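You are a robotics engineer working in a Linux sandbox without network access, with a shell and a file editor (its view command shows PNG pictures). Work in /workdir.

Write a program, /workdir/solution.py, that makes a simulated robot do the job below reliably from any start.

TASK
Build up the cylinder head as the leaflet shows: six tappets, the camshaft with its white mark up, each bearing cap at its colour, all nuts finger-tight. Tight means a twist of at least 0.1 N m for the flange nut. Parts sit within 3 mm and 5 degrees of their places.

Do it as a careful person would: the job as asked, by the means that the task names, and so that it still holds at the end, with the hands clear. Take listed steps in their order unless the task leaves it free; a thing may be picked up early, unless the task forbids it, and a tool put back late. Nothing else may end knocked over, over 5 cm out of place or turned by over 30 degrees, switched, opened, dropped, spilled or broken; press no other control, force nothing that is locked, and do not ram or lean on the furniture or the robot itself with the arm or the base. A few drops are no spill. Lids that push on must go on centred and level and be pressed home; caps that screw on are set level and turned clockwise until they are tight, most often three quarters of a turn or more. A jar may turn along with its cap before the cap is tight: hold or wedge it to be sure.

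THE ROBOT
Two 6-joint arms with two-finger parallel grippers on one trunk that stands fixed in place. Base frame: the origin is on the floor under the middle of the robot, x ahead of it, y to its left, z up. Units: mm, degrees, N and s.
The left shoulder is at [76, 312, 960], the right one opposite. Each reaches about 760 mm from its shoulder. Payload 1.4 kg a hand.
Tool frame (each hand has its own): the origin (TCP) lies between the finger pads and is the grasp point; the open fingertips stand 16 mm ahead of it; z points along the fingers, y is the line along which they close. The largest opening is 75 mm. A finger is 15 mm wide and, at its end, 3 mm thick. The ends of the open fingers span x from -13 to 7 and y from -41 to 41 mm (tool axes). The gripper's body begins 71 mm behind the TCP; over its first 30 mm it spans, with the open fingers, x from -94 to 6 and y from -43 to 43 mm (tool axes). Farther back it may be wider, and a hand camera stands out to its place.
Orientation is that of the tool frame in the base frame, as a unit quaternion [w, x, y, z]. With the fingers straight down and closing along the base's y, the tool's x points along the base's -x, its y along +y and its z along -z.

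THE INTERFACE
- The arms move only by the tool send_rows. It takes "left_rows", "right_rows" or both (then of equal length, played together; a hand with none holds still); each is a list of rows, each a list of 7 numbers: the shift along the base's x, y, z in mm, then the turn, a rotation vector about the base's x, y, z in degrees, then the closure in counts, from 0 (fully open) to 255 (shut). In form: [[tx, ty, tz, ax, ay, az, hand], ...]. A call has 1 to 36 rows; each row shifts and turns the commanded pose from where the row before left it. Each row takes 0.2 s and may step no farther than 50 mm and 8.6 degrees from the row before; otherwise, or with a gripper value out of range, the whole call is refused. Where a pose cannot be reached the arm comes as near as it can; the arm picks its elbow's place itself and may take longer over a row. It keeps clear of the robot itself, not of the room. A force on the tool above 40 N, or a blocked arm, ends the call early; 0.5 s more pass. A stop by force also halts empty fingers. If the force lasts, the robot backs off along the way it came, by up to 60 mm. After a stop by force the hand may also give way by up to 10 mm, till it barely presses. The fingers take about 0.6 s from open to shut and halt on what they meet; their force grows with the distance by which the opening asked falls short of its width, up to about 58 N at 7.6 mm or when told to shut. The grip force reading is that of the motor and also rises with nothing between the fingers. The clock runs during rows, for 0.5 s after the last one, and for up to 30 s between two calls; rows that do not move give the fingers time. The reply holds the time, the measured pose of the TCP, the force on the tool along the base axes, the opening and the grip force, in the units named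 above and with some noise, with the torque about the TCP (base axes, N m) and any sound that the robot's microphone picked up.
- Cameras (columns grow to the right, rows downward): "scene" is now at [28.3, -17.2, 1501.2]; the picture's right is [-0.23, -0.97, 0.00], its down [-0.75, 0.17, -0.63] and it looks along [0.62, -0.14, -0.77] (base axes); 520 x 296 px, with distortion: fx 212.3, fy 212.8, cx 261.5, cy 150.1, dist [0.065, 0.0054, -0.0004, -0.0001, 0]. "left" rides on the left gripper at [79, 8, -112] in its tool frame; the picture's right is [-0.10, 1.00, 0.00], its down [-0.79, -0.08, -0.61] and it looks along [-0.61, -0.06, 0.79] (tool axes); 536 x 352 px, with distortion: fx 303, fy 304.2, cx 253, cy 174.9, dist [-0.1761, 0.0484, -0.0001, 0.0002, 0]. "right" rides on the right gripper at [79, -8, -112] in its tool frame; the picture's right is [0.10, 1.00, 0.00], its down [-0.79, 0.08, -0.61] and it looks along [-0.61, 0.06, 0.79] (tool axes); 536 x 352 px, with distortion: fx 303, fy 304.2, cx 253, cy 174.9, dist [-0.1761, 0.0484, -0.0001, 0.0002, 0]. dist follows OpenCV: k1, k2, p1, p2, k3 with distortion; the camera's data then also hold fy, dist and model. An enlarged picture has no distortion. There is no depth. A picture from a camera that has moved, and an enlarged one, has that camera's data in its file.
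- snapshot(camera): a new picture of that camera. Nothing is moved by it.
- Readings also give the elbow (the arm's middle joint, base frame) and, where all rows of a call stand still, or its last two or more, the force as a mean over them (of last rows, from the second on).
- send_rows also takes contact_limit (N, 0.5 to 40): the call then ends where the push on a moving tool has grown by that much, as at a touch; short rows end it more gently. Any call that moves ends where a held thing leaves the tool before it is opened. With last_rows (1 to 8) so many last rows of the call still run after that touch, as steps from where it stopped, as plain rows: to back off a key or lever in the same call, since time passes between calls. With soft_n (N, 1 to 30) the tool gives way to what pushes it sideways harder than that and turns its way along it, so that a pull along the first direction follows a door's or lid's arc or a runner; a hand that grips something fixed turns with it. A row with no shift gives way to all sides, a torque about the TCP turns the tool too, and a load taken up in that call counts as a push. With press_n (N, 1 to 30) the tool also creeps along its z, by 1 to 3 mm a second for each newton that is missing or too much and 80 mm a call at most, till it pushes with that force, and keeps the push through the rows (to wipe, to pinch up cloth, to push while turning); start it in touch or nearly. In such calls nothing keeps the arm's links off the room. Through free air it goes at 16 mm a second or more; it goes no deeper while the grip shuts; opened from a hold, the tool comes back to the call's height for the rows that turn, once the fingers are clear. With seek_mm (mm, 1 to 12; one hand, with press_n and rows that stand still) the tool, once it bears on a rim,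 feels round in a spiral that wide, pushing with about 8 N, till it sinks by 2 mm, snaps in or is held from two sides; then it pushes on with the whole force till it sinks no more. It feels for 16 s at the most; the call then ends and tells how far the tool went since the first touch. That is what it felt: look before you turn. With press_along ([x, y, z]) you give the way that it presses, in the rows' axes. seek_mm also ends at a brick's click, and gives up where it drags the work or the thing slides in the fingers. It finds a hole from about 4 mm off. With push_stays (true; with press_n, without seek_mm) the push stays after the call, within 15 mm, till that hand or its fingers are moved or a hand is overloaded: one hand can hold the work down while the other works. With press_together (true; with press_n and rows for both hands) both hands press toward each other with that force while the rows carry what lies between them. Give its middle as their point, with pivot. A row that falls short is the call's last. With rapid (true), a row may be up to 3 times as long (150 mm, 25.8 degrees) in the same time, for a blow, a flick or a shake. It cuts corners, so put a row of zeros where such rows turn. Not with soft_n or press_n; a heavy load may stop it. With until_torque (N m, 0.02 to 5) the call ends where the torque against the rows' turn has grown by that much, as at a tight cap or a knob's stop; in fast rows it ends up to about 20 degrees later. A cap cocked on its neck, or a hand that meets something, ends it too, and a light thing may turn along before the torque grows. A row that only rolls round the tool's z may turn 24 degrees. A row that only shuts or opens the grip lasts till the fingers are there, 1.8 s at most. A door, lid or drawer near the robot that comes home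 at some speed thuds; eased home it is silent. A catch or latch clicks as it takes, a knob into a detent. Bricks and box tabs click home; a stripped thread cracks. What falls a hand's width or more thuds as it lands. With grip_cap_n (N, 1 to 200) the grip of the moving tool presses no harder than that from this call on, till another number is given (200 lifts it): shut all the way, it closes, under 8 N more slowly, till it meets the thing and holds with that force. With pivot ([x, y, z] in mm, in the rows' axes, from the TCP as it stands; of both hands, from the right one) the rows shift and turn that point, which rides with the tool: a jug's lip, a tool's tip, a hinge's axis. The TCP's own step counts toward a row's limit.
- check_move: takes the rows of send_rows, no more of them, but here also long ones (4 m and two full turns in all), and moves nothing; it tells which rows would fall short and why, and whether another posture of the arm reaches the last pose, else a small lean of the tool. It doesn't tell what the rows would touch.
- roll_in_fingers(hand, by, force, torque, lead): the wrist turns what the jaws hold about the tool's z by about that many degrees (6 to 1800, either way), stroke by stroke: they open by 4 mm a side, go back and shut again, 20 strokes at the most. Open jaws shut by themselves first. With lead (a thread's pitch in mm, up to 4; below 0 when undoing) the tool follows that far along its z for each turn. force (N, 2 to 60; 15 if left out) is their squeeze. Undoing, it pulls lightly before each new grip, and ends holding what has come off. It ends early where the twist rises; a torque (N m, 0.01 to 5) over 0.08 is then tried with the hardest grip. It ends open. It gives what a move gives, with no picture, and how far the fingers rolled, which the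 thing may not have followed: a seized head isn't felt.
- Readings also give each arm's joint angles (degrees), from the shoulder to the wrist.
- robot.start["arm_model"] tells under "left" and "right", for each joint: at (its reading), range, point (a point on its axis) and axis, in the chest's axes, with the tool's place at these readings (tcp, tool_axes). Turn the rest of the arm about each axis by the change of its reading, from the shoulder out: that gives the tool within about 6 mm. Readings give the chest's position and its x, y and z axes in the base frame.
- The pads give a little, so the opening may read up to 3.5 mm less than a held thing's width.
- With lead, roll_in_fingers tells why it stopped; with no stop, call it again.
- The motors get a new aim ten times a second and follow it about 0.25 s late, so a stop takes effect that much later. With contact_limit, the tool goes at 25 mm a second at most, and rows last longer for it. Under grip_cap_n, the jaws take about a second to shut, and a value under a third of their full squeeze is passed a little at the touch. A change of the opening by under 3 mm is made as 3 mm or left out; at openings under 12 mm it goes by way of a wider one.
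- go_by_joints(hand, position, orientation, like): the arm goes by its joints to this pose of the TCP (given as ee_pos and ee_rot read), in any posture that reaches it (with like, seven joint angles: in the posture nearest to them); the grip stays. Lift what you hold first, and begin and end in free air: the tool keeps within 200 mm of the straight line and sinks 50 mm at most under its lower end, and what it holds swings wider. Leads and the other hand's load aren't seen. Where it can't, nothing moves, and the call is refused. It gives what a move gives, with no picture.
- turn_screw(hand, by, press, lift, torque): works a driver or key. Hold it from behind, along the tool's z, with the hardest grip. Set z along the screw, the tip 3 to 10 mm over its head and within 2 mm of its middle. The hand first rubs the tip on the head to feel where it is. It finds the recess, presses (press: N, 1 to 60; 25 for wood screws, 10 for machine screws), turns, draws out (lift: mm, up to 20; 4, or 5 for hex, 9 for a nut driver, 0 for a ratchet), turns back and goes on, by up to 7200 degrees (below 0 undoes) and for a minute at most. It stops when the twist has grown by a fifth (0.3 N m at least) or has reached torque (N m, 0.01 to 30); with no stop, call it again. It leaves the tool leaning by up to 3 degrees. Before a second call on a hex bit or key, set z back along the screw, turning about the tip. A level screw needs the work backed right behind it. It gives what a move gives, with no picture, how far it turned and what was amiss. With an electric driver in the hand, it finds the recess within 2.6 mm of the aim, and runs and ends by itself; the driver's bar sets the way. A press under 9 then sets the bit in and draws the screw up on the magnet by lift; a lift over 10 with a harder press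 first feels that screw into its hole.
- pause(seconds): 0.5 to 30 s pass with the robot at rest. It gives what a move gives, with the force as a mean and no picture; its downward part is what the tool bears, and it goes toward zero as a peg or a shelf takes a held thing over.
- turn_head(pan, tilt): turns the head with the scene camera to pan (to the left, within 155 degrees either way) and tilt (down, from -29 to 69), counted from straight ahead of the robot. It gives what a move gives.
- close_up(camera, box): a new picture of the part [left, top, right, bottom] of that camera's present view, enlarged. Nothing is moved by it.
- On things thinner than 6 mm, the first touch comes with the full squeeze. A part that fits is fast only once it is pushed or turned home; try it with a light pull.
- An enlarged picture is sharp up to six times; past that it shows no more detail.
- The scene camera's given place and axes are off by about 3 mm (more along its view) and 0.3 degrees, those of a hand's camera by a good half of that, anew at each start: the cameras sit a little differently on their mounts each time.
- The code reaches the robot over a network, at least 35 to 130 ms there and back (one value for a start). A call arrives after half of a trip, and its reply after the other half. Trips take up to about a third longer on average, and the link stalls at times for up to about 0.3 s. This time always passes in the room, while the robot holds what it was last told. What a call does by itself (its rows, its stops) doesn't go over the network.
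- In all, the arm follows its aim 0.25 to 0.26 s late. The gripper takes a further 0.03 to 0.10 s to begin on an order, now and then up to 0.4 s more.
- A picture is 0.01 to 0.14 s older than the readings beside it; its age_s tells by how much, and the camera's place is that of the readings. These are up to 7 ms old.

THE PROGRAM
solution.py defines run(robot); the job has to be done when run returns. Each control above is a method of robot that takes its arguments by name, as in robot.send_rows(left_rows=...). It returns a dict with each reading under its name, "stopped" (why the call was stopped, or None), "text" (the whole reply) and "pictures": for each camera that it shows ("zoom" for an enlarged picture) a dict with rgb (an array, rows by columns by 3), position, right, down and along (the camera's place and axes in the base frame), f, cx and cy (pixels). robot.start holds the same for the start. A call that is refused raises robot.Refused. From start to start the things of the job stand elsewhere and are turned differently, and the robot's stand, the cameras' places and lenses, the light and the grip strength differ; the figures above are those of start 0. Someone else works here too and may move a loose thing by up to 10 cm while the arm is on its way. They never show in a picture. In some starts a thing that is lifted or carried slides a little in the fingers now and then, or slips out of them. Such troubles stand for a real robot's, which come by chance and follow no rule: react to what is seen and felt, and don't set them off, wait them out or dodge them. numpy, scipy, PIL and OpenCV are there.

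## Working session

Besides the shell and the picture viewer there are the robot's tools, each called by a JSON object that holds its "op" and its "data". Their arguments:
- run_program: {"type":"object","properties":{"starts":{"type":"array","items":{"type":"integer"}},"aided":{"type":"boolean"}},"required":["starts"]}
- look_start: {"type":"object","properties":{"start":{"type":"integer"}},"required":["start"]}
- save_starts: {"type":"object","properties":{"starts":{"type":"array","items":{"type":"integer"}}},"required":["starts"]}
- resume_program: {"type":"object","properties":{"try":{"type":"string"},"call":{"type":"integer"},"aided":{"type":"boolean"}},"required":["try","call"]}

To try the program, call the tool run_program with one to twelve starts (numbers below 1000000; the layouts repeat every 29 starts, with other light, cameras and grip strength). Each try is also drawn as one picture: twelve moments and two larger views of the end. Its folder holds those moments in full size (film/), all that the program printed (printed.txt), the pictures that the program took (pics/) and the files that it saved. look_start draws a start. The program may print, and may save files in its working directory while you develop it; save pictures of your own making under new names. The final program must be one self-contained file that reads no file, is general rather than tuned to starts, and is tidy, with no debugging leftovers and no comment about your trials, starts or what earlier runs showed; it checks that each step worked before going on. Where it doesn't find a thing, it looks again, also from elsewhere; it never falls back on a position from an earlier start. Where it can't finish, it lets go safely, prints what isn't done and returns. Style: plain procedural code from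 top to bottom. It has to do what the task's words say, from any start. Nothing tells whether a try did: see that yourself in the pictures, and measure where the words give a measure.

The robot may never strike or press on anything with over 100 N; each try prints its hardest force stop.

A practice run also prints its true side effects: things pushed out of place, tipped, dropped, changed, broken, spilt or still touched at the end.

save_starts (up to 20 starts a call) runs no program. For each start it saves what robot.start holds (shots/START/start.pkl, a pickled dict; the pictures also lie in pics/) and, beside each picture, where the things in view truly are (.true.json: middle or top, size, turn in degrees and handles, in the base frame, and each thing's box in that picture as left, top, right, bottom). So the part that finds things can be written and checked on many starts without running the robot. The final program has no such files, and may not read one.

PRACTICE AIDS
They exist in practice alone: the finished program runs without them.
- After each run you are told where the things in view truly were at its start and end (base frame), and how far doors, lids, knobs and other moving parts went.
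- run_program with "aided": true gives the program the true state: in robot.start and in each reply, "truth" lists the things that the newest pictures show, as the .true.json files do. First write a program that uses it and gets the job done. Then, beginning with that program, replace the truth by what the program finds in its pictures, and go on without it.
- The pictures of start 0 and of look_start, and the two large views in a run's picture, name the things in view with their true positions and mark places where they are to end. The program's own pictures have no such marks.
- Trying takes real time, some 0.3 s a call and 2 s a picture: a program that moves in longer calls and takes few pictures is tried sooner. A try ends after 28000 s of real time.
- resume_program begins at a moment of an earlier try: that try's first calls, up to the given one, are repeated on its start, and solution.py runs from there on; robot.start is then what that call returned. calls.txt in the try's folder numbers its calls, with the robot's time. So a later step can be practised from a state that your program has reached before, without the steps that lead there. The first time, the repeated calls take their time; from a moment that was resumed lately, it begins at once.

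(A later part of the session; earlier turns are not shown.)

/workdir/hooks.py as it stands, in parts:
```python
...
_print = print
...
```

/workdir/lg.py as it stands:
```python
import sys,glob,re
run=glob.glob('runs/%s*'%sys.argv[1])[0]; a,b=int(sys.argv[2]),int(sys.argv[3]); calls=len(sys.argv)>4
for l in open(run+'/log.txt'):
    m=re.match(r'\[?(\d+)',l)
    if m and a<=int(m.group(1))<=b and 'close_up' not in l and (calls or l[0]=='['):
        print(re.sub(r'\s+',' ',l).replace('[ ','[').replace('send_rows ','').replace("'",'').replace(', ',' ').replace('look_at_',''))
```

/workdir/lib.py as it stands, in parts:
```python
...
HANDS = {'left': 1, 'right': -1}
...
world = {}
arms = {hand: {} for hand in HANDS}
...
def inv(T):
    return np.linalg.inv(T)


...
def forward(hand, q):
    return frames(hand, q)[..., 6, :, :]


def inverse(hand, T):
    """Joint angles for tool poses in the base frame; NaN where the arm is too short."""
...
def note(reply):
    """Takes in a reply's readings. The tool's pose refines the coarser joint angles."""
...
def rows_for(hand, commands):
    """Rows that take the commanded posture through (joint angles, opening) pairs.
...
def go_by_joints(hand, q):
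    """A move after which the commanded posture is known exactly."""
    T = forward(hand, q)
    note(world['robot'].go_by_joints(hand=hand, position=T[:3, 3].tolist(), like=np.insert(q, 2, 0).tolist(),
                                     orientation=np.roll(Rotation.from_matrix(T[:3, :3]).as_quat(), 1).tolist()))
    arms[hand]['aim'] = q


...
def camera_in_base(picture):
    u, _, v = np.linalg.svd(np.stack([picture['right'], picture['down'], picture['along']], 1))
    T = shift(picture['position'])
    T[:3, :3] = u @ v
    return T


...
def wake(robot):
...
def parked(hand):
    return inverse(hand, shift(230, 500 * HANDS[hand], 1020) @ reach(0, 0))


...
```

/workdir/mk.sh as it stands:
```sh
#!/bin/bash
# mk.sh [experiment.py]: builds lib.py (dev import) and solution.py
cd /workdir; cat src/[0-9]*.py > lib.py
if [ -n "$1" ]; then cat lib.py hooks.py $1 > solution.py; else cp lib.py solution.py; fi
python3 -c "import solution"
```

{"op": "run_program", "data": {"starts": [196]}}

```text
start 196: the program ran to its end; ended at 64 s after 27 calls; force stops 0; side effects: none; picture: runs/049_start196/film.png
truly, at the start (base frame, mm): bucket tappet middle [451.0, 192.0, 752.0], turned 42.0 degrees; bucket tappet middle [436.0, 248.0, 752.0], turned -58.0 degrees; bucket tappet middle [466.0, 326.0, 752.0], turned -142.0 degrees; bucket tappet middle [545.0, 206.0, 752.0], turned 158.0 degrees; bucket tappet middle [549.0, 270.0, 752.0], turned -77.0 degrees; bucket tappet middle [593.0, 354.0, 752.0], turned -56.0 degrees; camshaft middle [360.0, -175.0, 775.0], turned -99.0 degrees; red-marked bearing cap middle [610.0, -351.0, 749.0], turned -35.0 degrees; yellow-marked bearing cap middle [503.0, -317.0, 749.0], turned -4.0 degrees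; blue-marked bearing cap middle [726.0, -232.0, 749.0], turned 20.0 degrees; flange nut middle [324.0, 144.0, 745.0], turned -29.0 degrees; flange nut middle [320.0, 255.0, 745.0], turned 154.0 degrees; flange nut middle [339.0, 327.0, 745.0], turned -6.0 degrees; flange nut middle [298.0, 36.0, 745.0], turned -62.0 degrees; flange nut middle [496.0, 244.0, 745.0], turned 45.0 degrees; flange nut middle [338.0, 215.0, 745.0], turned -7.0 degrees
truly, at the end (base frame, mm): bucket tappet middle [451.0, 192.0, 752.0], turned 42.0 degrees; bucket tappet middle [436.0, 248.0, 752.0], turned -58.0 degrees; bucket tappet middle [466.0, 326.0, 752.0], turned -142.0 degrees; bucket tappet middle [545.0, 206.0, 752.0], turned 158.0 degrees; bucket tappet middle [549.0, 270.0, 752.0], turned -77.0 degrees; bucket tappet middle [593.0, 354.0, 752.0], turned -56.0 degrees; camshaft middle [360.0, -175.0, 775.0], turned -99.0 degrees; red-marked bearing cap middle [610.0, -351.0, 749.0], turned -35.0 degrees; yellow-marked bearing cap middle [503.0, -317.0, 749.0], turned -4.0 degrees; blue-marked bearing cap middle [726.0, -232.0, 749.0], turned 20.0 degrees; flange nut middle [324.0, 144.0, 745.0], turned -29.0 degrees; flange nut middle [320.0, 255.0, 745.0], turned 154.0 degrees; flange nut middle [339.0, 327.0, 745.0], turned -6.0 degrees; flange nut middle [298.0, 36.0, 745.0], turned -62.0 degrees; flange nut middle [496.0, 244.0, 745.0], turned 45.0 degrees; flange nut middle [338.0, 215.0, 745.0], turned -7.0 degrees
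.2 -1.9  1.5  0.9 -0.5] [ 6. -1. 23.] 
stay 1 dt 0.8 aim [  4.  70.  45.  12.  78. -10.] read-aim [ 0.2 -1.2 -1.5  1.3  0.9 -0.5] [ 5. -1. 20.] 
stay 4 dt 1.3 aim [  4.  70.  45.  12.  78. -10.] read-aim [ 0.2 -1.1 -1.5  1.3  0.9 -0.5] [ 5. -1. 20.] 
back 18 dt 4.2 aim [-43.1   5.1  90.2  84.8  90.  -43.1] read-aim [ 0.4  0.5  0.4 -0.9 -0.6  0.5] [ 5.  1. -5.] 
out  19 dt 4.9 aim [  4.  74.  36.  17.  78. -10.] read-aim [-0.2 -0.2 -3.1  2.   0.4 -0.7] [ 6. -4. 19.] stopped in row 19 (right hand): the arm was b
stay 1 dt 0.7 aim [  3.8  73.8  32.9  19.   78.4 -10.7] read-aim [ 0.   0.   0.1 -0.   0.   0. ] [-0.  0. -1.] 
stay 4 dt 1.4 aim [  3.8  73.8  32.9  19.   78.4 -10.7] read-aim [ 0.  -0.2  1.  -0.2 -0.   0. ] [-2.  0. -4.] 
back 19 dt 4.4 aim [-43.1   5.1  90.2  84.8  90.  -43.1] read-aim [ 0.4  0.4  2.  -0.3 -0.7  0.8] [ -1.   7. -10.] 
out  19 dt 4.9 aim [  4.  76.  30.  21.  78. -10.] read-aim [-0.1 -0.2 -0.4  1.2  0.6 -0.6] [-1. -3.  2.] stopped in row 19 (right hand): the arm was b
stay 1 dt 0.8 aim [  3.9  75.8  29.6  22.2  78.6 -10.6] read-aim [-0.   0.   0.   0.  -0.1 -0. ] [-0.  0. -0.] 
stay 4 dt 1.4 aim [  3.9  75.8  29.6  22.2  78.6 -10.6] read-aim [-0.   0.   0.5  0.  -0.1 -0. ] [-2. -0. -4.] 
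back 19 dt 4.4 aim [-43.1   5.1  90.2  84.8  90.  -43.1] read-aim [ 0.2  0.8  1.4 -0.2 -0.4  0.3] [-1.  4. -9.] 
out  19 dt 4.9 aim [  4.  78.  26.  23.  78. -10.] read-aim [-0.   2.3 -0.1  2.3  0.6 -0.7] [-12.  -3. -32.] stopped in row 19 (right hand): the arm was b
stay 1 dt 1.3 aim [  4.   80.3  25.9  25.3  78.6 -10.7] read-aim [-0.   0.9 -1.3  0.8  0.1 -0. ] [-0. -0. -3.] stopped in row 1 (right hand): the arm was bl
stay 4 dt 1.3 aim [  4.   81.2  24.6  26.1  78.7 -10.7] read-aim [-0.  -0.   0.2 -0.3 -0.1  0. ] [1. 0. 0.] 
back 19 dt 4.9 aim [-43.1   5.1  90.2  84.8  90.  -43.1] read-aim [ 0.6  0.9 -0.4  0.7 -1.7  0.4] [ 5.  6. -3.] stopped in row 19 (right hand): the arm was b
out  17 dt 4.5 aim [  4.  60.  26.  40.  78. -10.] read-aim [-0.2  3.6 -2.7  4.3  0.7 -0.7] [ -7.  -5. -34.] stopped in row 17 (right hand): the arm was b
stay 1 dt 1.3 aim [  3.8  63.6  23.3  44.3  78.7 -10.7] read-aim [-0.   0.3 -1.2  0.6  0.1  0. ] [ 0. -0.  4.] stopped in row 1 (right hand): the arm was bl
stay 4 dt 1.3 aim [  3.8  63.9  22.1  44.9  78.8 -10.7] read-aim [-0.  -0.   0.1 -0.2 -0.1 -0. ] [0. 0. 0.] 
back 17 dt 4.5 aim [-43.1   5.1  90.2  84.8  90.  -43.1] read-aim [ 0.2 -1.4  0.1  0.  -1.4 -0.1] [2. 5. 5.] stopped in row 17 (right hand): the arm was b
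```

```bash
cd /workdir && cat > exp_k.py <<'E'
def run(robot):
    wake(robot)
    h='right'; arm=arms[h]; R=world['robot']
    for hand in HANDS: go_by_joints(hand, parked(hand))
    def go(tag,cs):
        rows=rows_for(h,[(c,75) for c in cs]); aim=arm['aim']; t0=R.last['time']
        r=note(R.send_rows(right_rows=rows))
        _print(tag,len(rows),'dt %.1f'%(r['time']-t0),(arm['read']-aim).round(1)[1:5],(r['stopped'] or '')[11:17],end=' | ')
    P=parked(h)
    for A in ([4,74,36,17,78,-10],[4,70,26,31,78,-10]):
        A=np.array(A,float)
        for tag,ss in (('fast',(1,1)),('rest',(1,)*9),('slow',np.r_[np.linspace(0,1,33)[1:],1]),('ease',np.r_[1-np.linspace(1,0,30)[1:]**2,1]),('both',np.r_[.5-.5*np.cos(np.linspace(0,np.pi,30)[1:]),1])):
            go_by_joints(h,P); go('%d %s out'%(A[2],tag),[P+s*(A-P) for s in ss])
            go_by_joints(h,A); go('back',[A+s*(P-A) for s in ss]); _print()
E
./mk.sh exp_k.py; grep -h '] lead' runs/04[18]*/say.txt | sort -k3 -n | tail -5; N=14 C=200 ./py lg.py 041_start145 436 444
```

```text
[428] lead 72 [ 0.04 -2.79 -2.2  -6.07  0.19 -1.27]
[415] lead 81 [-0.24 -3.94 -2.25 -5.38  0.37 -1.  ]
[416] lead 81 [-0.23 -3.94 -2.22 -5.44  0.37 -0.99]
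[443] lead 92 [ 0.03 -3.76 -2.76 -7.52  0.53 -1.31]
[350] lead 153 [-16.26   7.62 -11.08   7.67  -7.35 -12.14]
[436] lead 67 [-0.26 -1.58 -3.57 -5.37 0.78 -1.08] 
[438] load 0.48 [34.8 -0.07 -9.69] 
[438] sight right 18 0.54 [-1.4 3.4 4.2 0.3 -0.3 0.5] chi 30.0 q [28. 50. 57. 28. 76. -69.] 
[438] work 0.54 [0.21 9.71 84.74 1.77 -3.32 1.72] 
[439] lead 67 [-0.06 -2.34 -2.21 -6.17 0.38 -1.24] 
[441] load 0.48 [34.4 -0.2 -9.67] 
[441] sight right 8 0.54 [1.4 -1.4 -0.4 -0.1 -0.1 -0.3] chi 23.2 q [27. 53. 56. 28. 76. -69.] 
[441] work 0.54 [3.58 3.97 58.57 0.8 -1.71 0.42] 
[442] lead 71 [0.05 -2.51 -2.4 -6.26 0.24 -1.22] 
[442] nudge [0. 1.54 0. 0.41 0.72 0.63] [0. 0.92 -0.01 -0.42 0.52 0.3 ] 
[443] lead 92 [0.03 -3.76 -2.76 -7.52 0.53 -1.31] 
[443] TROUBLE At the camshaft: the right arm did not get there: stopped in row 17 (right hand): the arm was blocked; the commanded pose is now the measured one 
[444] lead 59 [0.03 -3.44 -0.84 -4.21 0.16 -1.22] 
[444] landing [-194.4 -307.9 -51.04] lean 0 tilt 30 
```

{"op": "run_program", "data": {"starts": [196,183]}}

```text
start 196: the program ran to its end; ended at 140 s after 42 calls; force stops 0; side effects: none; picture: runs/050_start196/film.png
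truly, at the start (base frame, mm): bucket tappet middle [451.0, 192.0, 752.0], turned 42.0 degrees; bucket tappet middle [436.0, 248.0, 752.0], turned -58.0 degrees; bucket tappet middle [466.0, 326.0, 752.0], turned -142.0 degrees; bucket tappet middle [545.0, 206.0, 752.0], turned 158.0 degrees; bucket tappet middle [549.0, 270.0, 752.0], turned -77.0 degrees; bucket tappet middle [593.0, 354.0, 752.0], turned -56.0 degrees; camshaft middle [360.0, -175.0, 775.0], turned -99.0 degrees; red-marked bearing cap middle [610.0, -351.0, 749.0], turned -35.0 degrees; yellow-marked bearing cap middle [503.0, -317.0, 749.0], turned -4.0 degrees; blue-marked bearing cap middle [726.0, -232.0, 749.0], turned 20.0 degrees; flange nut middle [324.0, 144.0, 745.0], turned -29.0 degrees; flange nut middle [320.0, 255.0, 745.0], turned 154.0 degrees; flange nut middle [339.0, 327.0, 745.0], turned -6.0 degrees; flange nut middle [298.0, 36.0, 745.0], turned -62.0 degrees; flange nut middle [496.0, 244.0, 745.0], turned 45.0 degrees; flange nut middle [338.0, 215.0, 745.0], turned -7.0 degrees
truly, at the end (base frame, mm): bucket tappet middle [451.0, 192.0, 752.0], turned 42.0 degrees; bucket tappet middle [436.0, 248.0, 752.0], turned -58.0 degrees; bucket tappet middle [466.0, 326.0, 752.0], turned -142.0 degrees; bucket tappet middle [545.0, 206.0, 752.0], turned 158.0 degrees; bucket tappet middle [549.0, 270.0, 752.0], turned -77.0 degrees; bucket tappet middle [593.0, 354.0, 752.0], turned -56.0 degrees; camshaft middle [360.0, -175.0, 775.0], turned -99.0 degrees; red-marked bearing cap middle [610.0, -351.0, 749.0], turned -35.0 degrees; yellow-marked bearing cap middle [503.0, -317.0, 749.0], turned -4.0 degrees; blue-marked bearing cap middle [726.0, -232.0, 749.0],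 turned 20.0 degrees; flange nut middle [324.0, 144.0, 745.0], turned -29.0 degrees; flange nut middle [320.0, 255.0, 745.0], turned 154.0 degrees; flange nut middle [339.0, 327.0, 745.0], turned -6.0 degrees; flange nut middle [298.0, 36.0, 745.0], turned -62.0 degrees; flange nut middle [338.0, 215.0, 745.0], turned -7.0 degrees; camshaft cradle middle [358.0, -189.0, 757.0], turned -99.0 degrees
36 fast out 17 dt 4.5 [-0.2 -1.1  1.5  0.9] row 17 | back 17 dt 3.9 [ 0.5  1.5 -1.  -0.5]  | 
36 rest out 24 dt 5.4 [ 0.6 -2.3  1.5  0.5]  | back 24 dt 5.4 [ 0.3  1.7 -0.9 -0.5]  | 
36 slow out 33 dt 7.2 [-1.6  0.5  0.8  0.4]  | back 33 dt 7.2 [ 0.9 -0.6 -0.6 -0.6]  | 
36 ease out 30 dt 6.6 [-1.1 -1.8  1.8  0.6]  | back 32 dt 7.0 [ 0.9 -0.3 -0.8 -0.5]  | 
36 both out 30 dt 6.5 [-1.6 -1.1  0.8  0.6]  | back 30 dt 6.6 [ 1.  -0.6 -0.5 -0.8]  | 
26 fast out 16 dt 4.2 [1.2 1.2 1.7 0.5] row 16 | back 16 dt 3.7 [-1.3  1.7 -1.7 -0.7]  | 
26 rest out 23 dt 5.7 [ 3.1 -2.1  2.4  0.5] row 23 | back 23 dt 5.1 [-0.7  1.4 -0.3 -0.5]  | 
26 slow out 33 dt 7.7 [ 0.8 -0.9  2.2  0.7] row 33 | back 33 dt 7.2 [ 0.9  0.5 -0.6 -0.6]  | 
26 ease out 30 dt 7.1 [ 3.1 -3.2  2.9  0.9] row 30 | back 31 dt 6.8 [ 0.6  1.8 -0.8 -0.4]  | 
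26 both out 30 dt 7.1 [ 2.4 -1.8  2.4  0.7] row 30 | back 30 dt 6.6 [ 0.7  1.8 -0.7 -0.5]  |

start 183: the program ran to its end; ended at 139 s after 42 calls; force stops 0; side effects: none; picture: runs/050_start183/film.png
truly, at the start (base frame, mm): bucket tappet middle [575.0, 176.0, 752.0], turned -99.0 degrees; bucket tappet middle [456.0, 168.0, 752.0], turned -94.0 degrees; bucket tappet middle [350.0, 273.0, 752.0], turned -140.0 degrees; bucket tappet middle [521.0, 149.0, 752.0], turned -165.0 degrees; bucket tappet middle [523.0, 301.0, 752.0], turned 77.0 degrees; bucket tappet middle [570.0, 242.0, 752.0], turned -139.0 degrees; camshaft middle [260.0, -255.0, 775.0], turned -94.0 degrees; red-marked bearing cap middle [473.0, -365.0, 749.0], turned 46.0 degrees; yellow-marked bearing cap middle [354.0, -370.0, 749.0], turned 38.0 degrees; blue-marked bearing cap middle [656.0, -208.0, 749.0], turned -58.0 degrees; flange nut middle [343.0, -78.0, 745.0], turned 141.0 degrees; flange nut middle [253.0, 63.0, 745.0], turned 57.0 degrees; flange nut middle [368.0, 178.0, 745.0], turned 142.0 degrees; flange nut middle [297.0, 55.0, 745.0], turned -126.0 degrees; flange nut middle [346.0, 49.0, 745.0], turned -139.0 degrees; flange nut middle [322.0, 171.0, 745.0], turned 121.0 degrees
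truly, at the end (base frame, mm): bucket tappet middle [575.0, 176.0, 752.0], turned -99.0 degrees; bucket tappet middle [456.0, 168.0, 752.0], turned -94.0 degrees; bucket tappet middle [350.0, 273.0, 752.0], turned -140.0 degrees; bucket tappet middle [521.0, 149.0, 752.0], turned -165.0 degrees; bucket tappet middle [523.0, 301.0, 752.0], turned 77.0 degrees; bucket tappet middle [570.0, 242.0, 752.0], turned -139.0 degrees; camshaft middle [260.0, -255.0, 775.0], turned -94.0 degrees; red-marked bearing cap middle [473.0, -365.0, 749.0], turned 46.0 degrees; yellow-marked bearing cap middle [354.0, -370.0, 749.0], turned 38.0 degrees; blue-marked bearing cap middle [656.0, -208.0, 749.0], turned -58.0 degrees; flange nut middle [343.0, -78.0, 745.0], turned 141.0 degrees; flange nut middle [253.0, 63.0, 745.0], turned 57.0 degrees; flange nut middle [368.0, 178.0, 745.0], turned 142.0 degrees; flange nut middle [297.0, 55.0, 745.0], turned -126.0 degrees; flange nut middle [346.0, 49.0, 745.0], turned -139.0 degrees; flange nut middle [322.0, 171.0, 745.0], turned 121.0 degrees
36 fast out 17 dt 4.0 [-1.5  1.5  1.2  0.6]  | back 17 dt 4.0 [ 0.5 -0.3 -0.7 -0.4]  | 
36 rest out 24 dt 5.4 [-2.   2.4  0.   0.5]  | back 24 dt 5.4 [ 0.8 -0.6 -0.6 -0.6]  | 
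36 slow out 33 dt 7.2 [-1.6  1.3  1.2  0.6]  | back 33 dt 7.2 [ 0.6 -0.3 -0.6 -0.6]  | 
36 ease out 30 dt 6.6 [-1.2  0.2  1.6  0.8]  | back 32 dt 7.0 [ 1.  -0.6 -0.7 -0.5]  | 
36 both out 30 dt 6.6 [-1.3  0.4  1.3  0.6]  | back 30 dt 6.6 [ 0.8 -0.6 -0.6 -0.5]  | 
26 fast out 16 dt 3.7 [ 0.2 -1.5  2.6  0.4]  | back 16 dt 3.8 [ 0.5 -0.2 -0.7 -0.4]  | 
26 rest out 23 dt 5.2 [-0.1 -0.8  0.8  0.7]  | back 23 dt 5.2 [ 0.4 -0.8 -0.1 -0.5]  | 
26 slow out 33 dt 7.2 [-1.7  1.4  1.3  0.6]  | back 33 dt 7.2 [ 0.9 -0.4 -1.  -0.6]  | 
26 ease out 30 dt 6.6 [ 0.2 -1.4  0.8  0.6]  | back 31 dt 6.8 [ 0.9 -0.5 -0.8 -0.4]  | 
26 both out 30 dt 6.7 [-1.4  0.7  1.4  0.6]  | back 30 dt 6.6 [ 1.1 -0.6 -0.7 -0.5]  |
```

```bash
cd /workdir && cat > exp_k.py <<'E'
def run(robot):
    wake(robot)
    h='right'; arm=arms[h]; R=world['robot']
    for hand in HANDS: go_by_joints(hand, parked(hand))
    _print([ (j['range']) for j in robot.start['arm_model']['right']['joints']] if 'joints' in robot.start['arm_model']['right'] else str(robot.start['arm_model']['right'])[:900])
    def show(tag,r,A): note(r); _print(tag,'t %.1f'%r['time'],(arm['read']-A).round(1)[1:4],(forward(h,arm['read'])-forward(h,A))[:3,3].round(0)[[0,2]],r['right_wrist_force'],(r['stopped'] or '')[11:17])
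    for A in ([4,70,26,31,78,-10],[-25,70,26,31,78,-10],[4,40,26,61,78,-10]):
        A=np.array(A,float); _print(A,forward(h,A)[:3,3])
        go_by_joints(h,A); show('gbj',R.last,A); _print(R.reply['text'].split('\n')[0][:200],[l for l in R.reply['text'].split('\n') if not l.startswith(('time', 'left', 'right', 'chest', 'head'))])
        for k in range(3): show('pause',R.pause(seconds=0.5),A)
        for n in (1,1,4): show('rows%d'%n,R.send_rows(right_rows=[[0]*7]*n),A)
E
./mk.sh exp_k.py
```

```text
(no output)
```

{"op": "run_program", "data": {"starts": [196]}}

```text
start 196: the program ran to its end; ended at 25 s after 23 calls; force stops 0; side effects: none; picture: runs/051_start196/film.png
truly, at the start (base frame, mm): bucket tappet middle [451.0, 192.0, 752.0], turned 42.0 degrees; bucket tappet middle [436.0, 248.0, 752.0], turned -58.0 degrees; bucket tappet middle [466.0, 326.0, 752.0], turned -142.0 degrees; bucket tappet middle [545.0, 206.0, 752.0], turned 158.0 degrees; bucket tappet middle [549.0, 270.0, 752.0], turned -77.0 degrees; bucket tappet middle [593.0, 354.0, 752.0], turned -56.0 degrees; camshaft middle [360.0, -175.0, 775.0], turned -99.0 degrees; red-marked bearing cap middle [610.0, -351.0, 749.0], turned -35.0 degrees; yellow-marked bearing cap middle [503.0, -317.0, 749.0], turned -4.0 degrees; blue-marked bearing cap middle [726.0, -232.0, 749.0], turned 20.0 degrees; flange nut middle [324.0, 144.0, 745.0], turned -29.0 degrees; flange nut middle [320.0, 255.0, 745.0], turned 154.0 degrees; flange nut middle [339.0, 327.0, 745.0], turned -6.0 degrees; flange nut middle [298.0, 36.0, 745.0], turned -62.0 degrees; flange nut middle [496.0, 244.0, 745.0], turned 45.0 degrees; flange nut middle [338.0, 215.0, 745.0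], turned -7.0 degrees
truly, at the end (base frame, mm): bucket tappet middle [451.0, 192.0, 752.0], turned 42.0 degrees; bucket tappet middle [436.0, 248.0, 752.0], turned -58.0 degrees; bucket tappet middle [466.0, 326.0, 752.0], turned -142.0 degrees; bucket tappet middle [545.0, 206.0, 752.0], turned 158.0 degrees; bucket tappet middle [549.0, 270.0, 752.0], turned -77.0 degrees; bucket tappet middle [593.0, 354.0, 752.0], turned -56.0 degrees; camshaft middle [360.0, -175.0, 775.0], turned -99.0 degrees; red-marked bearing cap middle [610.0, -351.0, 749.0], turned -35.0 degrees; yellow-marked bearing cap middle [503.0, -317.0, 749.0], turned -4.0 degrees; blue-marked bearing cap middle [726.0, -232.0, 749.0], turned 20.0 degrees; flange nut middle [324.0, 144.0, 745.0], turned -29.0 degrees; flange nut middle [320.0, 255.0, 745.0], turned 154.0 degrees; flange nut middle [339.0, 327.0, 745.0], turned -6.0 degrees; flange nut middle [298.0, 36.0, 745.0], turned -62.0 degrees; flange nut middle [338.0, 215.0, 745.0], turned -7.0 degrees
{'at': [42.46, 14.52, 0.0, 78.24, 87.82, 89.93, 41.89], 'range': [[-148.0, 173.0], [-88.0, 118.0], [0.0, 0.0], [2.0, 175.0], [-88.0, 88.0], [2.0, 178.0], [-118.0, 118.0]], 'point': [[60.0, -300.0, -40.9], [74.7, -286.5, 0.0], [74.7, -286.5, 0.0], [123.6, -241.8, 255.6], [306.2, -74.7, 303.7], [334.8, -48.5, 229.3], [305.4, -75.4, 194.4]], 'axis': [[0.0, 0.0, 1.0], [-0.6751, 0.7378, 0.0], [0.0, 0.0, 0.0], [-0.6751, 0.7378, 0.0], [-0.6751, 0.7378, 0.0], [-0.7377, -0.675, 0.01], [-0.0082, -0.0059, -1.0]], 'slides': [False, False, False, False, False, False, False], 'tcp': [260.3, -76.6, 63.8], 'tool_axes': [[-0.9999, -0.0098, 0.0082], [-0.0099, 0.9999, -0.0058], [-0.0082, -0.0059, -1.0]]}
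[  4.  70.  26.  31.  78. -10.] [ 738.66 -225.38  906.36]
gbj t 4.0 [-0.6  1.7  3. ] [-15. -14.] [-6.6, 1.0, -0.9] 
time: 4.0 []
pause t 5.1 [ 2.  -0.5  1.4] [ -5. -23.] [8.1, 1.4, -0.5] 
pause t 6.2 [ 2.  -0.4  1.4] [ -5. -24.] [7.9, 0.8, -1.5] 
pause t 7.2 [ 1.3 -0.4  0.6] [ -2. -14.] [7.8, 0.3, -1.0] 
rows1 t 8.5 [ 2.9 -1.7  1.8] [ -5. -26.] [7.2, 0.1, 0.3] row 1 
rows1 t 9.2 [ 2.9 -1.6  1.5] [ -4. -26.] [6.9, 0.3, -0.6] 
rows4 t 10.6 [ 2.9 -1.6  1.5] [ -4. -26.] [6.6, -0.1, -0.8] 
[-25.  70.  26.  31.  78. -10.] [ 689.75 -563.75  906.36]
gbj t 11.7 [-0.8  2.9 -2.1] [-13.  -6.] [-7.3, 0.1, -1.8] 
time: 11.7 ['stops so far: 1']
pause t 12.8 [-1.4  1.6 -0.8] [-0.  6.] [-7.5, 3.5, -1.0] 
pause t 13.8 [-1.4  1.1 -0.8] [ 1. 10.] [-6.5, 3.8, -0.4] 
pause t 14.9 [-1.4  1.1 -0.8] [ 1. 10.] [-6.1, 3.4, -1.6] 
rows1 t 15.7 [-1.4  1.  -0.8] [ 1. 10.] [-7.0, 3.4, -0.7] 
rows1 t 16.4 [-1.3  1.  -0.8] [ 1. 10.] [-6.4, 2.8, 0.0] 
rows4 t 17.8 [-1.3  1.  -0.8] [ 1. 11.] [-6.4, 3.5, 0.2] 
[  4.  40.  26.  61.  78. -10.] [ 610.07 -234.37 1138.71]
gbj t 18.9 [-1.8 -2.  -5.5] [ 7. 48.] [-2.4, 0.4, 1.3] 
time: 18.9 ['stops so far: 1']
pause t 20.0 [-0.5  0.4 -0.5] [-1.  4.] [-5.6, -0.5, -3.7] 
pause t 21.0 [-0.5  0.4 -0.5] [-1.  4.] [-5.3, -0.9, -4.5] 
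pause t 22.1 [-0.5  0.4 -0.5] [-1.  4.] [-4.7, -0.5, -3.6] 
rows1 t 22.9 [-0.5  0.4 -0.5] [-0.  4.] [-4.8, -0.8, -4.6] 
rows1 t 23.6 [-0.5  0.3 -0.5] [-0.  4.] [-5.9, -0.6, -3.0] 
rows4 t 25.0 [-0.5  0.3 -0.5] [-0.  4.] [-4.1, -0.1, -3.0]
```

```bash
cd /workdir && cat > exp_k.py <<'E'
def run(robot):
    wake(robot)
    h='right'; arm=arms[h]; R=world['robot']
    for hand in HANDS: go_by_joints(hand, parked(hand))
    A=np.array([4,70,26,31,78,-10.])
    go_by_joints(h,A)
    def watch(n):
        for k in range(n):
            r=R.snapshot(camera='left')
            if 'right_ee_pos' not in r: _print(r.keys()); return
            note(r); _print('%.1f'%r['time'],'%.1f %.1f %.1f'%tuple((arm['read']-A)[1:4]),'z%.0f'%(forward(h,arm['read'])-forward(h,A))[2,3],end=' | ')
        _print()
    watch(40)
    r=R.send_rows(right_rows=[[0]*7]); _print(r['stopped'])
    watch(14)
E
./mk.sh exp_k.py
```

```text
(no output)
```

{"op": "run_program", "data": {"starts": [196]}}

```text
start 196: the program ran to its end; ended at 5 s after 6 calls; force stops 0; side effects: none; picture: runs/052_start196/film.png
truly, at the start (base frame, mm): bucket tappet middle [451.0, 192.0, 752.0], turned 42.0 degrees; bucket tappet middle [436.0, 248.0, 752.0], turned -58.0 degrees; bucket tappet middle [466.0, 326.0, 752.0], turned -142.0 degrees; bucket tappet middle [545.0, 206.0, 752.0], turned 158.0 degrees; bucket tappet middle [549.0, 270.0, 752.0], turned -77.0 degrees; bucket tappet middle [593.0, 354.0, 752.0], turned -56.0 degrees; camshaft middle [360.0, -175.0, 775.0], turned -99.0 degrees; red-marked bearing cap middle [610.0, -351.0, 749.0], turned -35.0 degrees; yellow-marked bearing cap middle [503.0, -317.0, 749.0], turned -4.0 degrees; blue-marked bearing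 cap middle [726.0, -232.0, 749.0], turned 20.0 degrees; flange nut middle [324.0, 144.0, 745.0], turned -29.0 degrees; flange nut middle [320.0, 255.0, 745.0], turned 154.0 degrees; flange nut middle [339.0, 327.0, 745.0], turned -6.0 degrees; flange nut middle [298.0, 36.0, 745.0], turned -62.0 degrees; flange nut middle [496.0, 244.0, 745.0], turned 45.0 degrees; flange nut middle [338.0, 215.0, 745.0], turned -7.0 degrees
truly, at the end (base frame, mm): bucket tappet middle [451.0, 192.0, 752.0], turned 42.0 degrees; bucket tappet middle [436.0, 248.0, 752.0], turned -58.0 degrees; bucket tappet middle [466.0, 326.0, 752.0], turned -142.0 degrees; bucket tappet middle [545.0, 206.0, 752.0], turned 158.0 degrees; bucket tappet middle [549.0, 270.0, 752.0], turned -77.0 degrees; bucket tappet middle [593.0, 354.0, 752.0], turned -56.0 degrees; camshaft middle [360.0, -175.0, 775.0], turned -99.0 degrees; red-marked bearing cap middle [610.0, -351.0, 749.0], turned -35.0 degrees; yellow-marked bearing cap middle [503.0, -317.0, 749.0], turned -4.0 degrees; blue-marked bearing cap middle [726.0, -232.0, 749.0], turned 20.0 degrees; flange nut middle [324.0, 144.0, 745.0], turned -29.0 degrees; flange nut middle [320.0, 255.0, 745.0], turned 154.0 degrees; flange nut middle [339.0, 327.0, 745.0], turned -6.0 degrees; flange nut middle [298.0, 36.0, 745.0], turned -62.0 degrees; flange nut middle [338.0, 215.0, 745.0], turned -7.0 degrees; leaflet middle [823.0, 78.0, 873.0], turned -86.0 degrees
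dict_keys(['stopped', 'text', 'taken', 'pictures'])
stopped in row 1 (right hand): the arm was blocked; the commanded pose is now the measured one
dict_keys(['stopped', 'text', 'taken', 'pictures'])
```

```bash
cd /workdir && cat > exp_k.py <<'E'
def run(robot):
    wake(robot)
    h='right'; arm=arms[h]; R=world['robot']
    for hand in HANDS: go_by_joints(hand, parked(hand))
    A=np.array([4,70,26,31,78,-10.])
    go_by_joints(h,A)
    def watch(n):
        for k in range(n):
            r=R.snapshot(camera='right'); T=camera_in_base(r['pictures']['right'])@inv(arm['mount'])
            _print('%.1f %.1f %.1f'%tuple((inverse(h,T)-A)[1:4]),'z%.0f'%(T-forward(h,A))[2,3],end=' | ')
        _print(r['text'][:200],r['taken'])
    watch(36)
    r=R.send_rows(right_rows=[[0]*7]); _print(r['stopped'],r['time'])
    watch(12)
E
./mk.sh exp_k.py
```

```text
(no output)
```

{"op": "run_program", "data": {"starts": [196]}}

```text
start 196: the program ran to its end; ended at 8 s after 52 calls; force stops 0; side effects: none; picture: runs/053_start196/film.png
truly, at the start (base frame, mm): bucket tappet middle [451.0, 192.0, 752.0], turned 42.0 degrees; bucket tappet middle [436.0, 248.0, 752.0], turned -58.0 degrees; bucket tappet middle [466.0, 326.0, 752.0], turned -142.0 degrees; bucket tappet middle [545.0, 206.0, 752.0], turned 158.0 degrees; bucket tappet middle [549.0, 270.0, 752.0], turned -77.0 degrees; bucket tappet middle [593.0, 354.0, 752.0], turned -56.0 degrees; camshaft middle [360.0, -175.0, 775.0], turned -99.0 degrees; red-marked bearing cap middle [610.0, -351.0, 749.0], turned -35.0 degrees; yellow-marked bearing cap middle [503.0, -317.0, 749.0], turned -4.0 degrees; blue-marked bearing cap middle [726.0, -232.0, 749.0], turned 20.0 degrees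; flange nut middle [324.0, 144.0, 745.0], turned -29.0 degrees; flange nut middle [320.0, 255.0, 745.0], turned 154.0 degrees; flange nut middle [339.0, 327.0, 745.0], turned -6.0 degrees; flange nut middle [298.0, 36.0, 745.0], turned -62.0 degrees; flange nut middle [496.0, 244.0, 745.0], turned 45.0 degrees; flange nut middle [338.0, 215.0, 745.0], turned -7.0 degrees
truly, at the end (base frame, mm): bucket tappet middle [451.0, 192.0, 752.0], turned 42.0 degrees; bucket tappet middle [436.0, 248.0, 752.0], turned -58.0 degrees; bucket tappet middle [466.0, 326.0, 752.0], turned -142.0 degrees; bucket tappet middle [545.0, 206.0, 752.0], turned 158.0 degrees; bucket tappet middle [549.0, 270.0, 752.0], turned -77.0 degrees; bucket tappet middle [593.0, 354.0, 752.0], turned -56.0 degrees; camshaft middle [360.0, -175.0, 775.0], turned -99.0 degrees; red-marked bearing cap middle [610.0, -351.0, 749.0], turned -35.0 degrees; yellow-marked bearing cap middle [503.0, -317.0, 749.0], turned -4.0 degrees; blue-marked bearing cap middle [726.0, -232.0, 749.0], turned 20.0 degrees; flange nut middle [324.0, 144.0, 745.0], turned -29.0 degrees; flange nut middle [320.0, 255.0, 745.0], turned 154.0 degrees; flange nut middle [339.0, 327.0, 745.0], turned -6.0 degrees; flange nut middle [298.0, 36.0, 745.0], turned -62.0 degrees; flange nut middle [338.0, 215.0, 745.0], turned -7.0 degrees; leaflet middle [823.0, 78.0, 873.0], turned -86.0 degrees
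-1.0 2.4 1.6 z-11 | -0.6 2.1 1.0 z-11 | -0.0 1.3 1.2 z-12 | 0.1 1.5 0.8 z-14 | 0.5 1.2 0.7 z-16 | 0.8 1.0 0.6 z-18 | 1.1 1.1 0.4 z-22 | 1.6 0.8 0.7 z-27 | 1.6 1.3 0.6 z-29 | 1.8 1.1 0.9 z-31 | 1.8 1.0 0.9 z-31 | 2.0 0.5 1.2 z-30 | 1.6 1.2 0.8 z-29 | 1.4 1.1 0.7 z-26 | 1.4 1.0 0.7 z-25 | 1.0 1.5 0.4 z-23 | 1.2 1.0 0.5 z-23 | 1.3 0.9 0.6 z-23 | 1.3 0.9 0.6 z-23 | 1.1 1.5 0.3 z-24 | 1.1 1.5 0.3 z-25 | 1.5 1.0 0.6 z-26 | 1.6 0.8 0.8 z-26 | 1.3 1.3 0.6 z-26 | 1.4 1.2 0.6 z-26 | 1.3 1.3 0.6 z-26 | 1.4 1.0 0.7 z-25 | 1.3 1.2 0.6 z-25 | 1.3 1.1 0.6 z-25 | 1.1 1.4 0.4 z-24 | 1.1 1.5 0.4 z-24 | 1.1 1.5 0.4 z-24 | 1.1 1.4 0.4 z-24 | 1.1 1.5 0.4 z-25 | 1.1 1.4 0.4 z-25 | 0.9 1.4 0.4 z-21 | taken 
stopped in row 1 (right hand): the arm was blocked; the commanded pose is now the measured one 7.6
2.1 0.0 0.9 z-26 | 2.0 0.1 0.7 z-26 | 2.1 0.1 0.7 z-26 | 2.1 0.0 0.7 z-26 | 2.0 0.2 0.7 z-27 | 2.0 0.2 0.7 z-27 | 2.0 0.2 0.7 z-27 | 2.0 0.2 0.7 z-27 | 2.0 0.2 0.7 z-26 | 2.0 0.2 0.6 z-26 | 2.1 0.1 0.7 z-26 | 2.1 0.1 0.7 z-27 | taken
```

```bash
cd /workdir && grep -E "^(5[2-5][0-9]|68[0-3]|69[0-6]) (send|go_by)" runs/048_start196/log.txt | sed -E "s/send_rows //; s/'//g; s/\(right hand\).*//; s/stops so far: [0-9]+,? ?//; s/position.*\} t/ t/; s/right_//; s/, / /g" | cut -c1-150
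```

```text
520 {rows: 1} t 805.7 ([724.0 -223.2 725.7] [4.6 0.8 -1.2] [0.0 0.08 0.03] 75.0 0.0 [4 89 0 22 24 77 -10]) [stopped in row 1 
521 {rows: 1} t 806.5 ([725.4 -223.3 726.6] [6.1 1.7 -2.9] [0.0 0.07 -0.04] 75.0 0.0 [4 89 0 23 24 77 -10]) []
522 {rows: 5} t 808.6 ([765.6 -221.6 854.4] [-1.9 0.5 1.4] [-0.03 -0.04 -0.03] 75.0 0.1 [4 82 0 16 24 78 -10]) [stopped in row 5 
523 {rows: 19} t 813.5 ([217.0 -495.7 997.1] [-1.9 1.8 -2.1] [-0.05 -0.06 0.0] 75.0 0.0 [-44 3 0 98 80 91 -43]) [stopped in row 19 
532 {rows: 19} t 822.4 ([734.9 -223.4 755.8] [9.4 0.0 -2.6] [0.02 0.04 0.02] 75.0 0.0 [4 85 0 26 22 78 -10]) [stopped in row 19 
533 {rows: 1} t 823.7 ([733.2 -223.8 754.2] [6.8 0.4 -1.2] [0.0 0.07 0.0] 75.0 0.0 [4 86 0 24 23 78 -10]) [stopped in row 1 
534 {rows: 1} t 824.9 ([727.7 -224.3 740.7] [4.6 0.7 -1.9] [-0.02 0.09 0.02] 75.0 0.0 [4 88 0 23 24 78 -10]) [stopped in row 1 
535 {rows: 1} t 825.7 ([729.0 -224.1 741.1] [5.3 0.4 -2.8] [-0.02 0.07 0.0] 75.0 0.1 [4 88 0 23 24 78 -10]) []
536 {rows: 5} t 827.3 ([750.4 -223.4 808.5] [2.2 0.4 -1.3] [0.01 0.06 -0.03] 75.0 0.0 [4 85 0 18 26 78 -10]) []
537 {rows: 19} t 832.2 ([231.0 -493.2 1034.2] [-1.9 2.7 -3.8] [-0.05 -0.03 0.04] 75.0 0.0 [-42 2 0 90 85 89 -43]) [stopped in row 19 
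546 {rows: 19} t 841.0 ([732.2 -224.2 746.1] [2.5 -0.4 -1.9] [-0.04 0.05 -0.02] 75.0 0.1 [4 89 0 19 26 77 -10]) [stopped in row 19 
547 {rows: 1} t 842.2 ([724.5 -224.9 729.7] [2.7 0.1 -2.4] [0.03 0.08 -0.02] 75.0 0.1 [4 91 0 18 27 77 -10]) [stopped in row 1 
548 {rows: 1} t 843.5 ([726.9 -224.7 736.2] [1.6 -0.2 -0.5] [0.0 0.01 0.0] 75.0 0.1 [4 91 0 18 27 77 -10]) [stopped in row 1 
549 {rows: 1} t 844.8 ([749.9 -223.2 786.5] [-0.3 -0.1 1.5] [0.0 -0.07 -0.02] 75.0 0.2 [4 88 0 16 25 77 -10]) [stopped in row 1 
550 {rows: 19} t 849.7 ([212.4 -494.6 990.4] [-2.4 2.7 -2.3] [-0.05 -0.06 -0.01] 75.0 0.0 [-44 3 0 100 79 92 -43]) [stopped in row 19 
551 {rows: 1} t 851.0 ([208.5 -491.0 984.8] [-1.2 1.9 -1.9] [0.0 -0.02 0.0] 75.0 0.1 [-44 3 0 101 79 92 -43]) [stopped in row 1 
552 {rows: 1} t 852.2 ([204.8 -486.8 979.4] [-1.1 2.3 -2.4] [0.03 -0.02 -0.03] 75.0 0.1 [-44 3 0 103 79 92 -43]) [stopped in row 1 
553 {rows: 1} t 853.0 ([205.0 -487.0 979.1] [-1.3 1.2 -1.5] [0.02 -0.03 0.01] 75.0 0.2 [-44 3 0 103 79 92 -43]) []
554 {rows: 5} t 854.6 ([207.2 -489.6 1018.4] [0.7 1.0 -1.5] [-0.05 -0.04 -0.05] 75.0 0.2 [-43 0 0 96 84 92 -42]) []
680 {rows: 1} t 1047.0 ([738.8 -227.8 781.9] [6.4 0.2 -0.6] [-0.02 0.02 -0.01] 75.0 0.0 [4 80 0 31 20 79 -10]) []
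681 {rows: 5} t 1048.6 ([762.7 -227.7 875.6] [6.6 1.3 -0.4] [0.01 0.01 -0.02] 75.0 0.0 [4 75 0 26 21 79 -10]) []
682 {rows: 19} t 1053.5 ([226.7 -490.8 1022.9] [-1.2 1.2 -3.3] [-0.01 -0.01 -0.01] 75.0 0.0 [-43 5 0 90 87 89 -44]) [stopped in row 19 
691 {rows: 19} t 1062.7 ([741.2 -228.3 791.4] [6.7 0.6 0.2] [-0.02 0.11 0.0] 75.0 0.0 [4 79 0 33 18 79 -10]) [stopped in row 19 
692 {rows: 1} t 1063.5 ([741.4 -228.4 791.9] [6.2 0.6 -0.1] [0.02 0.04 0.01] 75.0 0.0 [4 79 0 33 18 79 -10]) []
693 {rows: 5} t 1065.1 ([752.5 -229.2 850.0] [1.9 0.6 -2.1] [0.02 -0.02 -0.01] 75.0 0.1 [4 73 0 34 18 79 -10]) []
694 {rows: 19} t 1069.5 ([223.5 -495.4 1017.9] [0.9 1.0 -2.2] [-0.01 -0.05 -0.04] 75.0 0.0 [-43 5 0 91 86 90 -44]) []
695 {rows: 1} t 1070.2 ([223.2 -495.6 1018.3] [-0.3 1.1 -1.8] [0.0 -0.06 -0.07] 75.0 0.0 [-43 5 0 91 86 90 -44]) []
696 go_by_joints {hand: right  t 1071.0 ([225.6 -496.6 1019.3] [-1.9 0.0 -2.2] [0.0 0.02 0.06] 75.0 0.1 [-43 5 0 91 86 90 -44]) []
```

```bash
cd /workdir && cat > exp_k.py <<'E'
def run(robot):
    wake(robot)
    R=world['robot']
    for hand in HANDS: go_by_joints(hand, parked(hand))
    def go(h,cs):
        rows=rows_for(h,[(c,75) for c in cs]); aim=arms[h]['aim']
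        r=note(R.send_rows(**{h+'_rows':rows}))
        _print('B' if r['stopped'] else '-',(arms[h]['read']-aim).round(1)[1:4],end=' | ')
    for h,j1,j2,j3,pitch in (('right',4,70,26,127),('right',-25,70,26,127),('left',-15,70,26,127),('right',4,40,26,127),('right',4,70,26,100),('right',4,65,26,160),('right',4,72,32,127),('right',4,74,38,127),('right',4,74,46,127)):
        A=np.array([j1,j2,j3,pitch-j2-j3,78,-10.]); _print(h,A,end=': ')
        for d in ((0,4,0,0,0,0),(0,-4,0,0,0,0),(0,4,4,4,0,0)):
            go_by_joints(h,A+d); note(R.pause(seconds=6)); go(h,[A+np.array(d)*s for s in (.75,.5,.25,0,0)])
        _print(); go_by_joints(h,parked(h))
E
./mk.sh exp_k.py
```

```text
(no output)
```

{"op": "run_program", "data": {"starts": [196,183]}}

```text
start 196: the program ran to its end; ended at 265 s after 92 calls; force stops 1, the hardest at 104 N; side effects: none; picture: runs/054_start196/film.png
truly, at the start (base frame, mm): bucket tappet middle [451.0, 192.0, 752.0], turned 42.0 degrees; bucket tappet middle [436.0, 248.0, 752.0], turned -58.0 degrees; bucket tappet middle [466.0, 326.0, 752.0], turned -142.0 degrees; bucket tappet middle [545.0, 206.0, 752.0], turned 158.0 degrees; bucket tappet middle [549.0, 270.0, 752.0], turned -77.0 degrees; bucket tappet middle [593.0, 354.0, 752.0], turned -56.0 degrees; camshaft middle [360.0, -175.0, 775.0], turned -99.0 degrees; red-marked bearing cap middle [610.0, -351.0, 749.0], turned -35.0 degrees; yellow-marked bearing cap middle [503.0, -317.0, 749.0], turned -4.0 degrees; blue-marked bearing cap middle [726.0, -232.0, 749.0], turned 20.0 degrees; flange nut middle [324.0, 144.0, 745.0], turned -29.0 degrees; flange nut middle [320.0, 255.0, 745.0], turned 154.0 degrees; flange nut middle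 [339.0, 327.0, 745.0], turned -6.0 degrees; flange nut middle [298.0, 36.0, 745.0], turned -62.0 degrees; flange nut middle [496.0, 244.0, 745.0], turned 45.0 degrees; flange nut middle [338.0, 215.0, 745.0], turned -7.0 degrees
truly, at the end (base frame, mm): bucket tappet middle [451.0, 192.0, 752.0], turned 42.0 degrees; bucket tappet middle [436.0, 248.0, 752.0], turned -58.0 degrees; bucket tappet middle [466.0, 326.0, 752.0], turned -142.0 degrees; bucket tappet middle [545.0, 206.0, 752.0], turned 158.0 degrees; bucket tappet middle [549.0, 270.0, 752.0], turned -77.0 degrees; bucket tappet middle [593.0, 354.0, 752.0], turned -56.0 degrees; camshaft middle [360.0, -175.0, 775.0], turned -99.0 degrees; red-marked bearing cap middle [610.0, -351.0, 749.0], turned -35.0 degrees; yellow-marked bearing cap middle [503.0, -317.0, 749.0], turned -4.0 degrees; blue-marked bearing cap middle [822.0, -246.0, 749.0], turned 19.0 degrees; flange nut middle [324.0, 144.0, 745.0], turned -29.0 degrees; flange nut middle [320.0, 255.0, 745.0], turned 154.0 degrees; flange nut middle [339.0, 327.0, 745.0], turned -6.0 degrees; flange nut middle [298.0, 36.0, 745.0], turned -62.0 degrees; flange nut middle [496.0, 244.0, 745.0], turned 45.0 degrees; flange nut middle [338.0, 215.0, 745.0], turned -7.0 degrees
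right [  4.  70.  26.  31.  78. -10.]: - [ 2.2 -0.3  0.5] | - [-2.1  1.2 -0.7] | - [ 2.6 -0.8  2. ] | 
right [-25.  70.  26.  31.  78. -10.]: - [ 2.4 -2.   1.4] | - [-0.1 -1.7  1. ] | - [ 1.1 -1.   0.5] | 
left [-15.  70.  26.  31.  78. -10.]: - [ 1.9 -0.8  1.1] | - [-1.8  1.7 -1. ] | - [ 2.1 -2.5  1.1] | 
right [  4.  40.  26.  61.  78. -10.]: - [ 0.3  1.6 -0.7] | - [-1.7  2.7 -1.2] | - [ 2.4 -3.7  2.1] | 
right [  4.  70.  26.   4.  78. -10.]: - [1.7 0.6 0.1] | - [-2.3  3.3 -2. ] | - [ 1.1 -1.6  0.3] | 
right [  4.  65.  26.  69.  78. -10.]: - [ 4.2 -4.5  3. ] | - [-0.8 -0.3  0.1] | - [ 2.4 -0.4  1.7] | 
right [  4.  72.  32.  23.  78. -10.]: - [1.8 0.5 0.1] | - [-1.7  0.7  0.2] | - [ 1.5 -0.9  0.9] | 
right [  4.  74.  38.  15.  78. -10.]: - [ 2.4 -1.1  0.8] | - [-1.4  0.3  0.1] | - [ 1.9 -0.7  1.5] | 
right [  4.  74.  46.   7.  78. -10.]: - [-5.4  3.7 14.5] | - [-1.9  1.3  0.3] | - [1.5 1.6 0.3] |

start 183: the program ran to its end; ended at 270 s after 92 calls; force stops 3, the hardest at 117 N; side effects: none; picture: runs/054_start183/film.png
truly, at the start (base frame, mm): bucket tappet middle [575.0, 176.0, 752.0], turned -99.0 degrees; bucket tappet middle [456.0, 168.0, 752.0], turned -94.0 degrees; bucket tappet middle [350.0, 273.0, 752.0], turned -140.0 degrees; bucket tappet middle [521.0, 149.0, 752.0], turned -165.0 degrees; bucket tappet middle [523.0, 301.0, 752.0], turned 77.0 degrees; bucket tappet middle [570.0, 242.0, 752.0], turned -139.0 degrees; camshaft middle [260.0, -255.0, 775.0], turned -94.0 degrees; red-marked bearing cap middle [473.0, -365.0, 749.0], turned 46.0 degrees; yellow-marked bearing cap middle [354.0, -370.0, 749.0], turned 38.0 degrees; blue-marked bearing cap middle [656.0, -208.0, 749.0], turned -58.0 degrees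; flange nut middle [343.0, -78.0, 745.0], turned 141.0 degrees; flange nut middle [253.0, 63.0, 745.0], turned 57.0 degrees; flange nut middle [368.0, 178.0, 745.0], turned 142.0 degrees; flange nut middle [297.0, 55.0, 745.0], turned -126.0 degrees; flange nut middle [346.0, 49.0, 745.0], turned -139.0 degrees; flange nut middle [322.0, 171.0, 745.0], turned 121.0 degrees
truly, at the end (base frame, mm): bucket tappet middle [575.0, 176.0, 752.0], turned -99.0 degrees; bucket tappet middle [456.0, 168.0, 752.0], turned -94.0 degrees; bucket tappet middle [350.0, 273.0, 752.0], turned -140.0 degrees; bucket tappet middle [521.0, 149.0, 752.0], turned -165.0 degrees; bucket tappet middle [523.0, 301.0, 752.0], turned 77.0 degrees; bucket tappet middle [570.0, 242.0, 752.0], turned -139.0 degrees; camshaft middle [260.0, -255.0, 775.0], turned -94.0 degrees; red-marked bearing cap middle [473.0, -365.0, 749.0], turned 46.0 degrees; yellow-marked bearing cap middle [354.0, -370.0, 749.0], turned 38.0 degrees; blue-marked bearing cap middle [655.0, -189.0, 749.0], turned -24.0 degrees; flange nut middle [343.0, -78.0, 745.0], turned 141.0 degrees; flange nut middle [253.0, 63.0, 745.0], turned 57.0 degrees; flange nut middle [368.0, 178.0, 745.0], turned 142.0 degrees; flange nut middle [297.0, 55.0, 745.0], turned -126.0 degrees; flange nut middle [346.0, 49.0, 745.0], turned -139.0 degrees; flange nut middle [322.0, 171.0, 745.0], turned 121.0 degrees
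right [  4.  70.  26.  31.  78. -10.]: - [ 1.8 -0.2  0.6] | - [-1.3  0.7  0.1] | - [1.3 0.3 0.2] | 
right [-25.  70.  26.  31.  78. -10.]: - [ 3.5 -3.   1.3] | - [-2.2  1.8 -0.4] | - [ 2.8 -2.5  1.8] | 
left [-15.  70.  26.  31.  78. -10.]: - [ 2.4 -2.4  0.9] | - [-1.6  0.9 -0.3] | - [0.8 1.3 0. ] | 
right [  4.  40.  26.  61.  78. -10.]: - [ 3.1 -2.4  1.5] | - [-0.5 -0.6  0.4] | - [0.8 0.9 0.6] | 
right [  4.  70.  26.   4.  78. -10.]: - [ 3.3 -1.8  1.6] | - [-2.3  1.5 -0.4] | - [ 2.1 -1.   1.7] | 
right [  4.  65.  26.  69.  78. -10.]: - [1.4 0.2 0.2] | - [ 0.2 -1.9  0.9] | - [ 2.5 -0.7  1.4] | 
right [  4.  72.  32.  23.  78. -10.]: - [ 2.4 -0.2  0.3] | - [-1.6  0.1  0.2] | - [1.8 0.9 1. ] | 
right [  4.  74.  38.  15.  78. -10.]: - [2.6 0.4 0.9] | - [-2.   1.2 -0.2] | - [ 1.3 -0.3 -0.7] | 
right [  4.  74.  46.   7.  78. -10.]: - [-6.5  4.6 16.1] | - [-1.4  0.5  0.4] | - [ 0.8 -9.5  0.7] |
```

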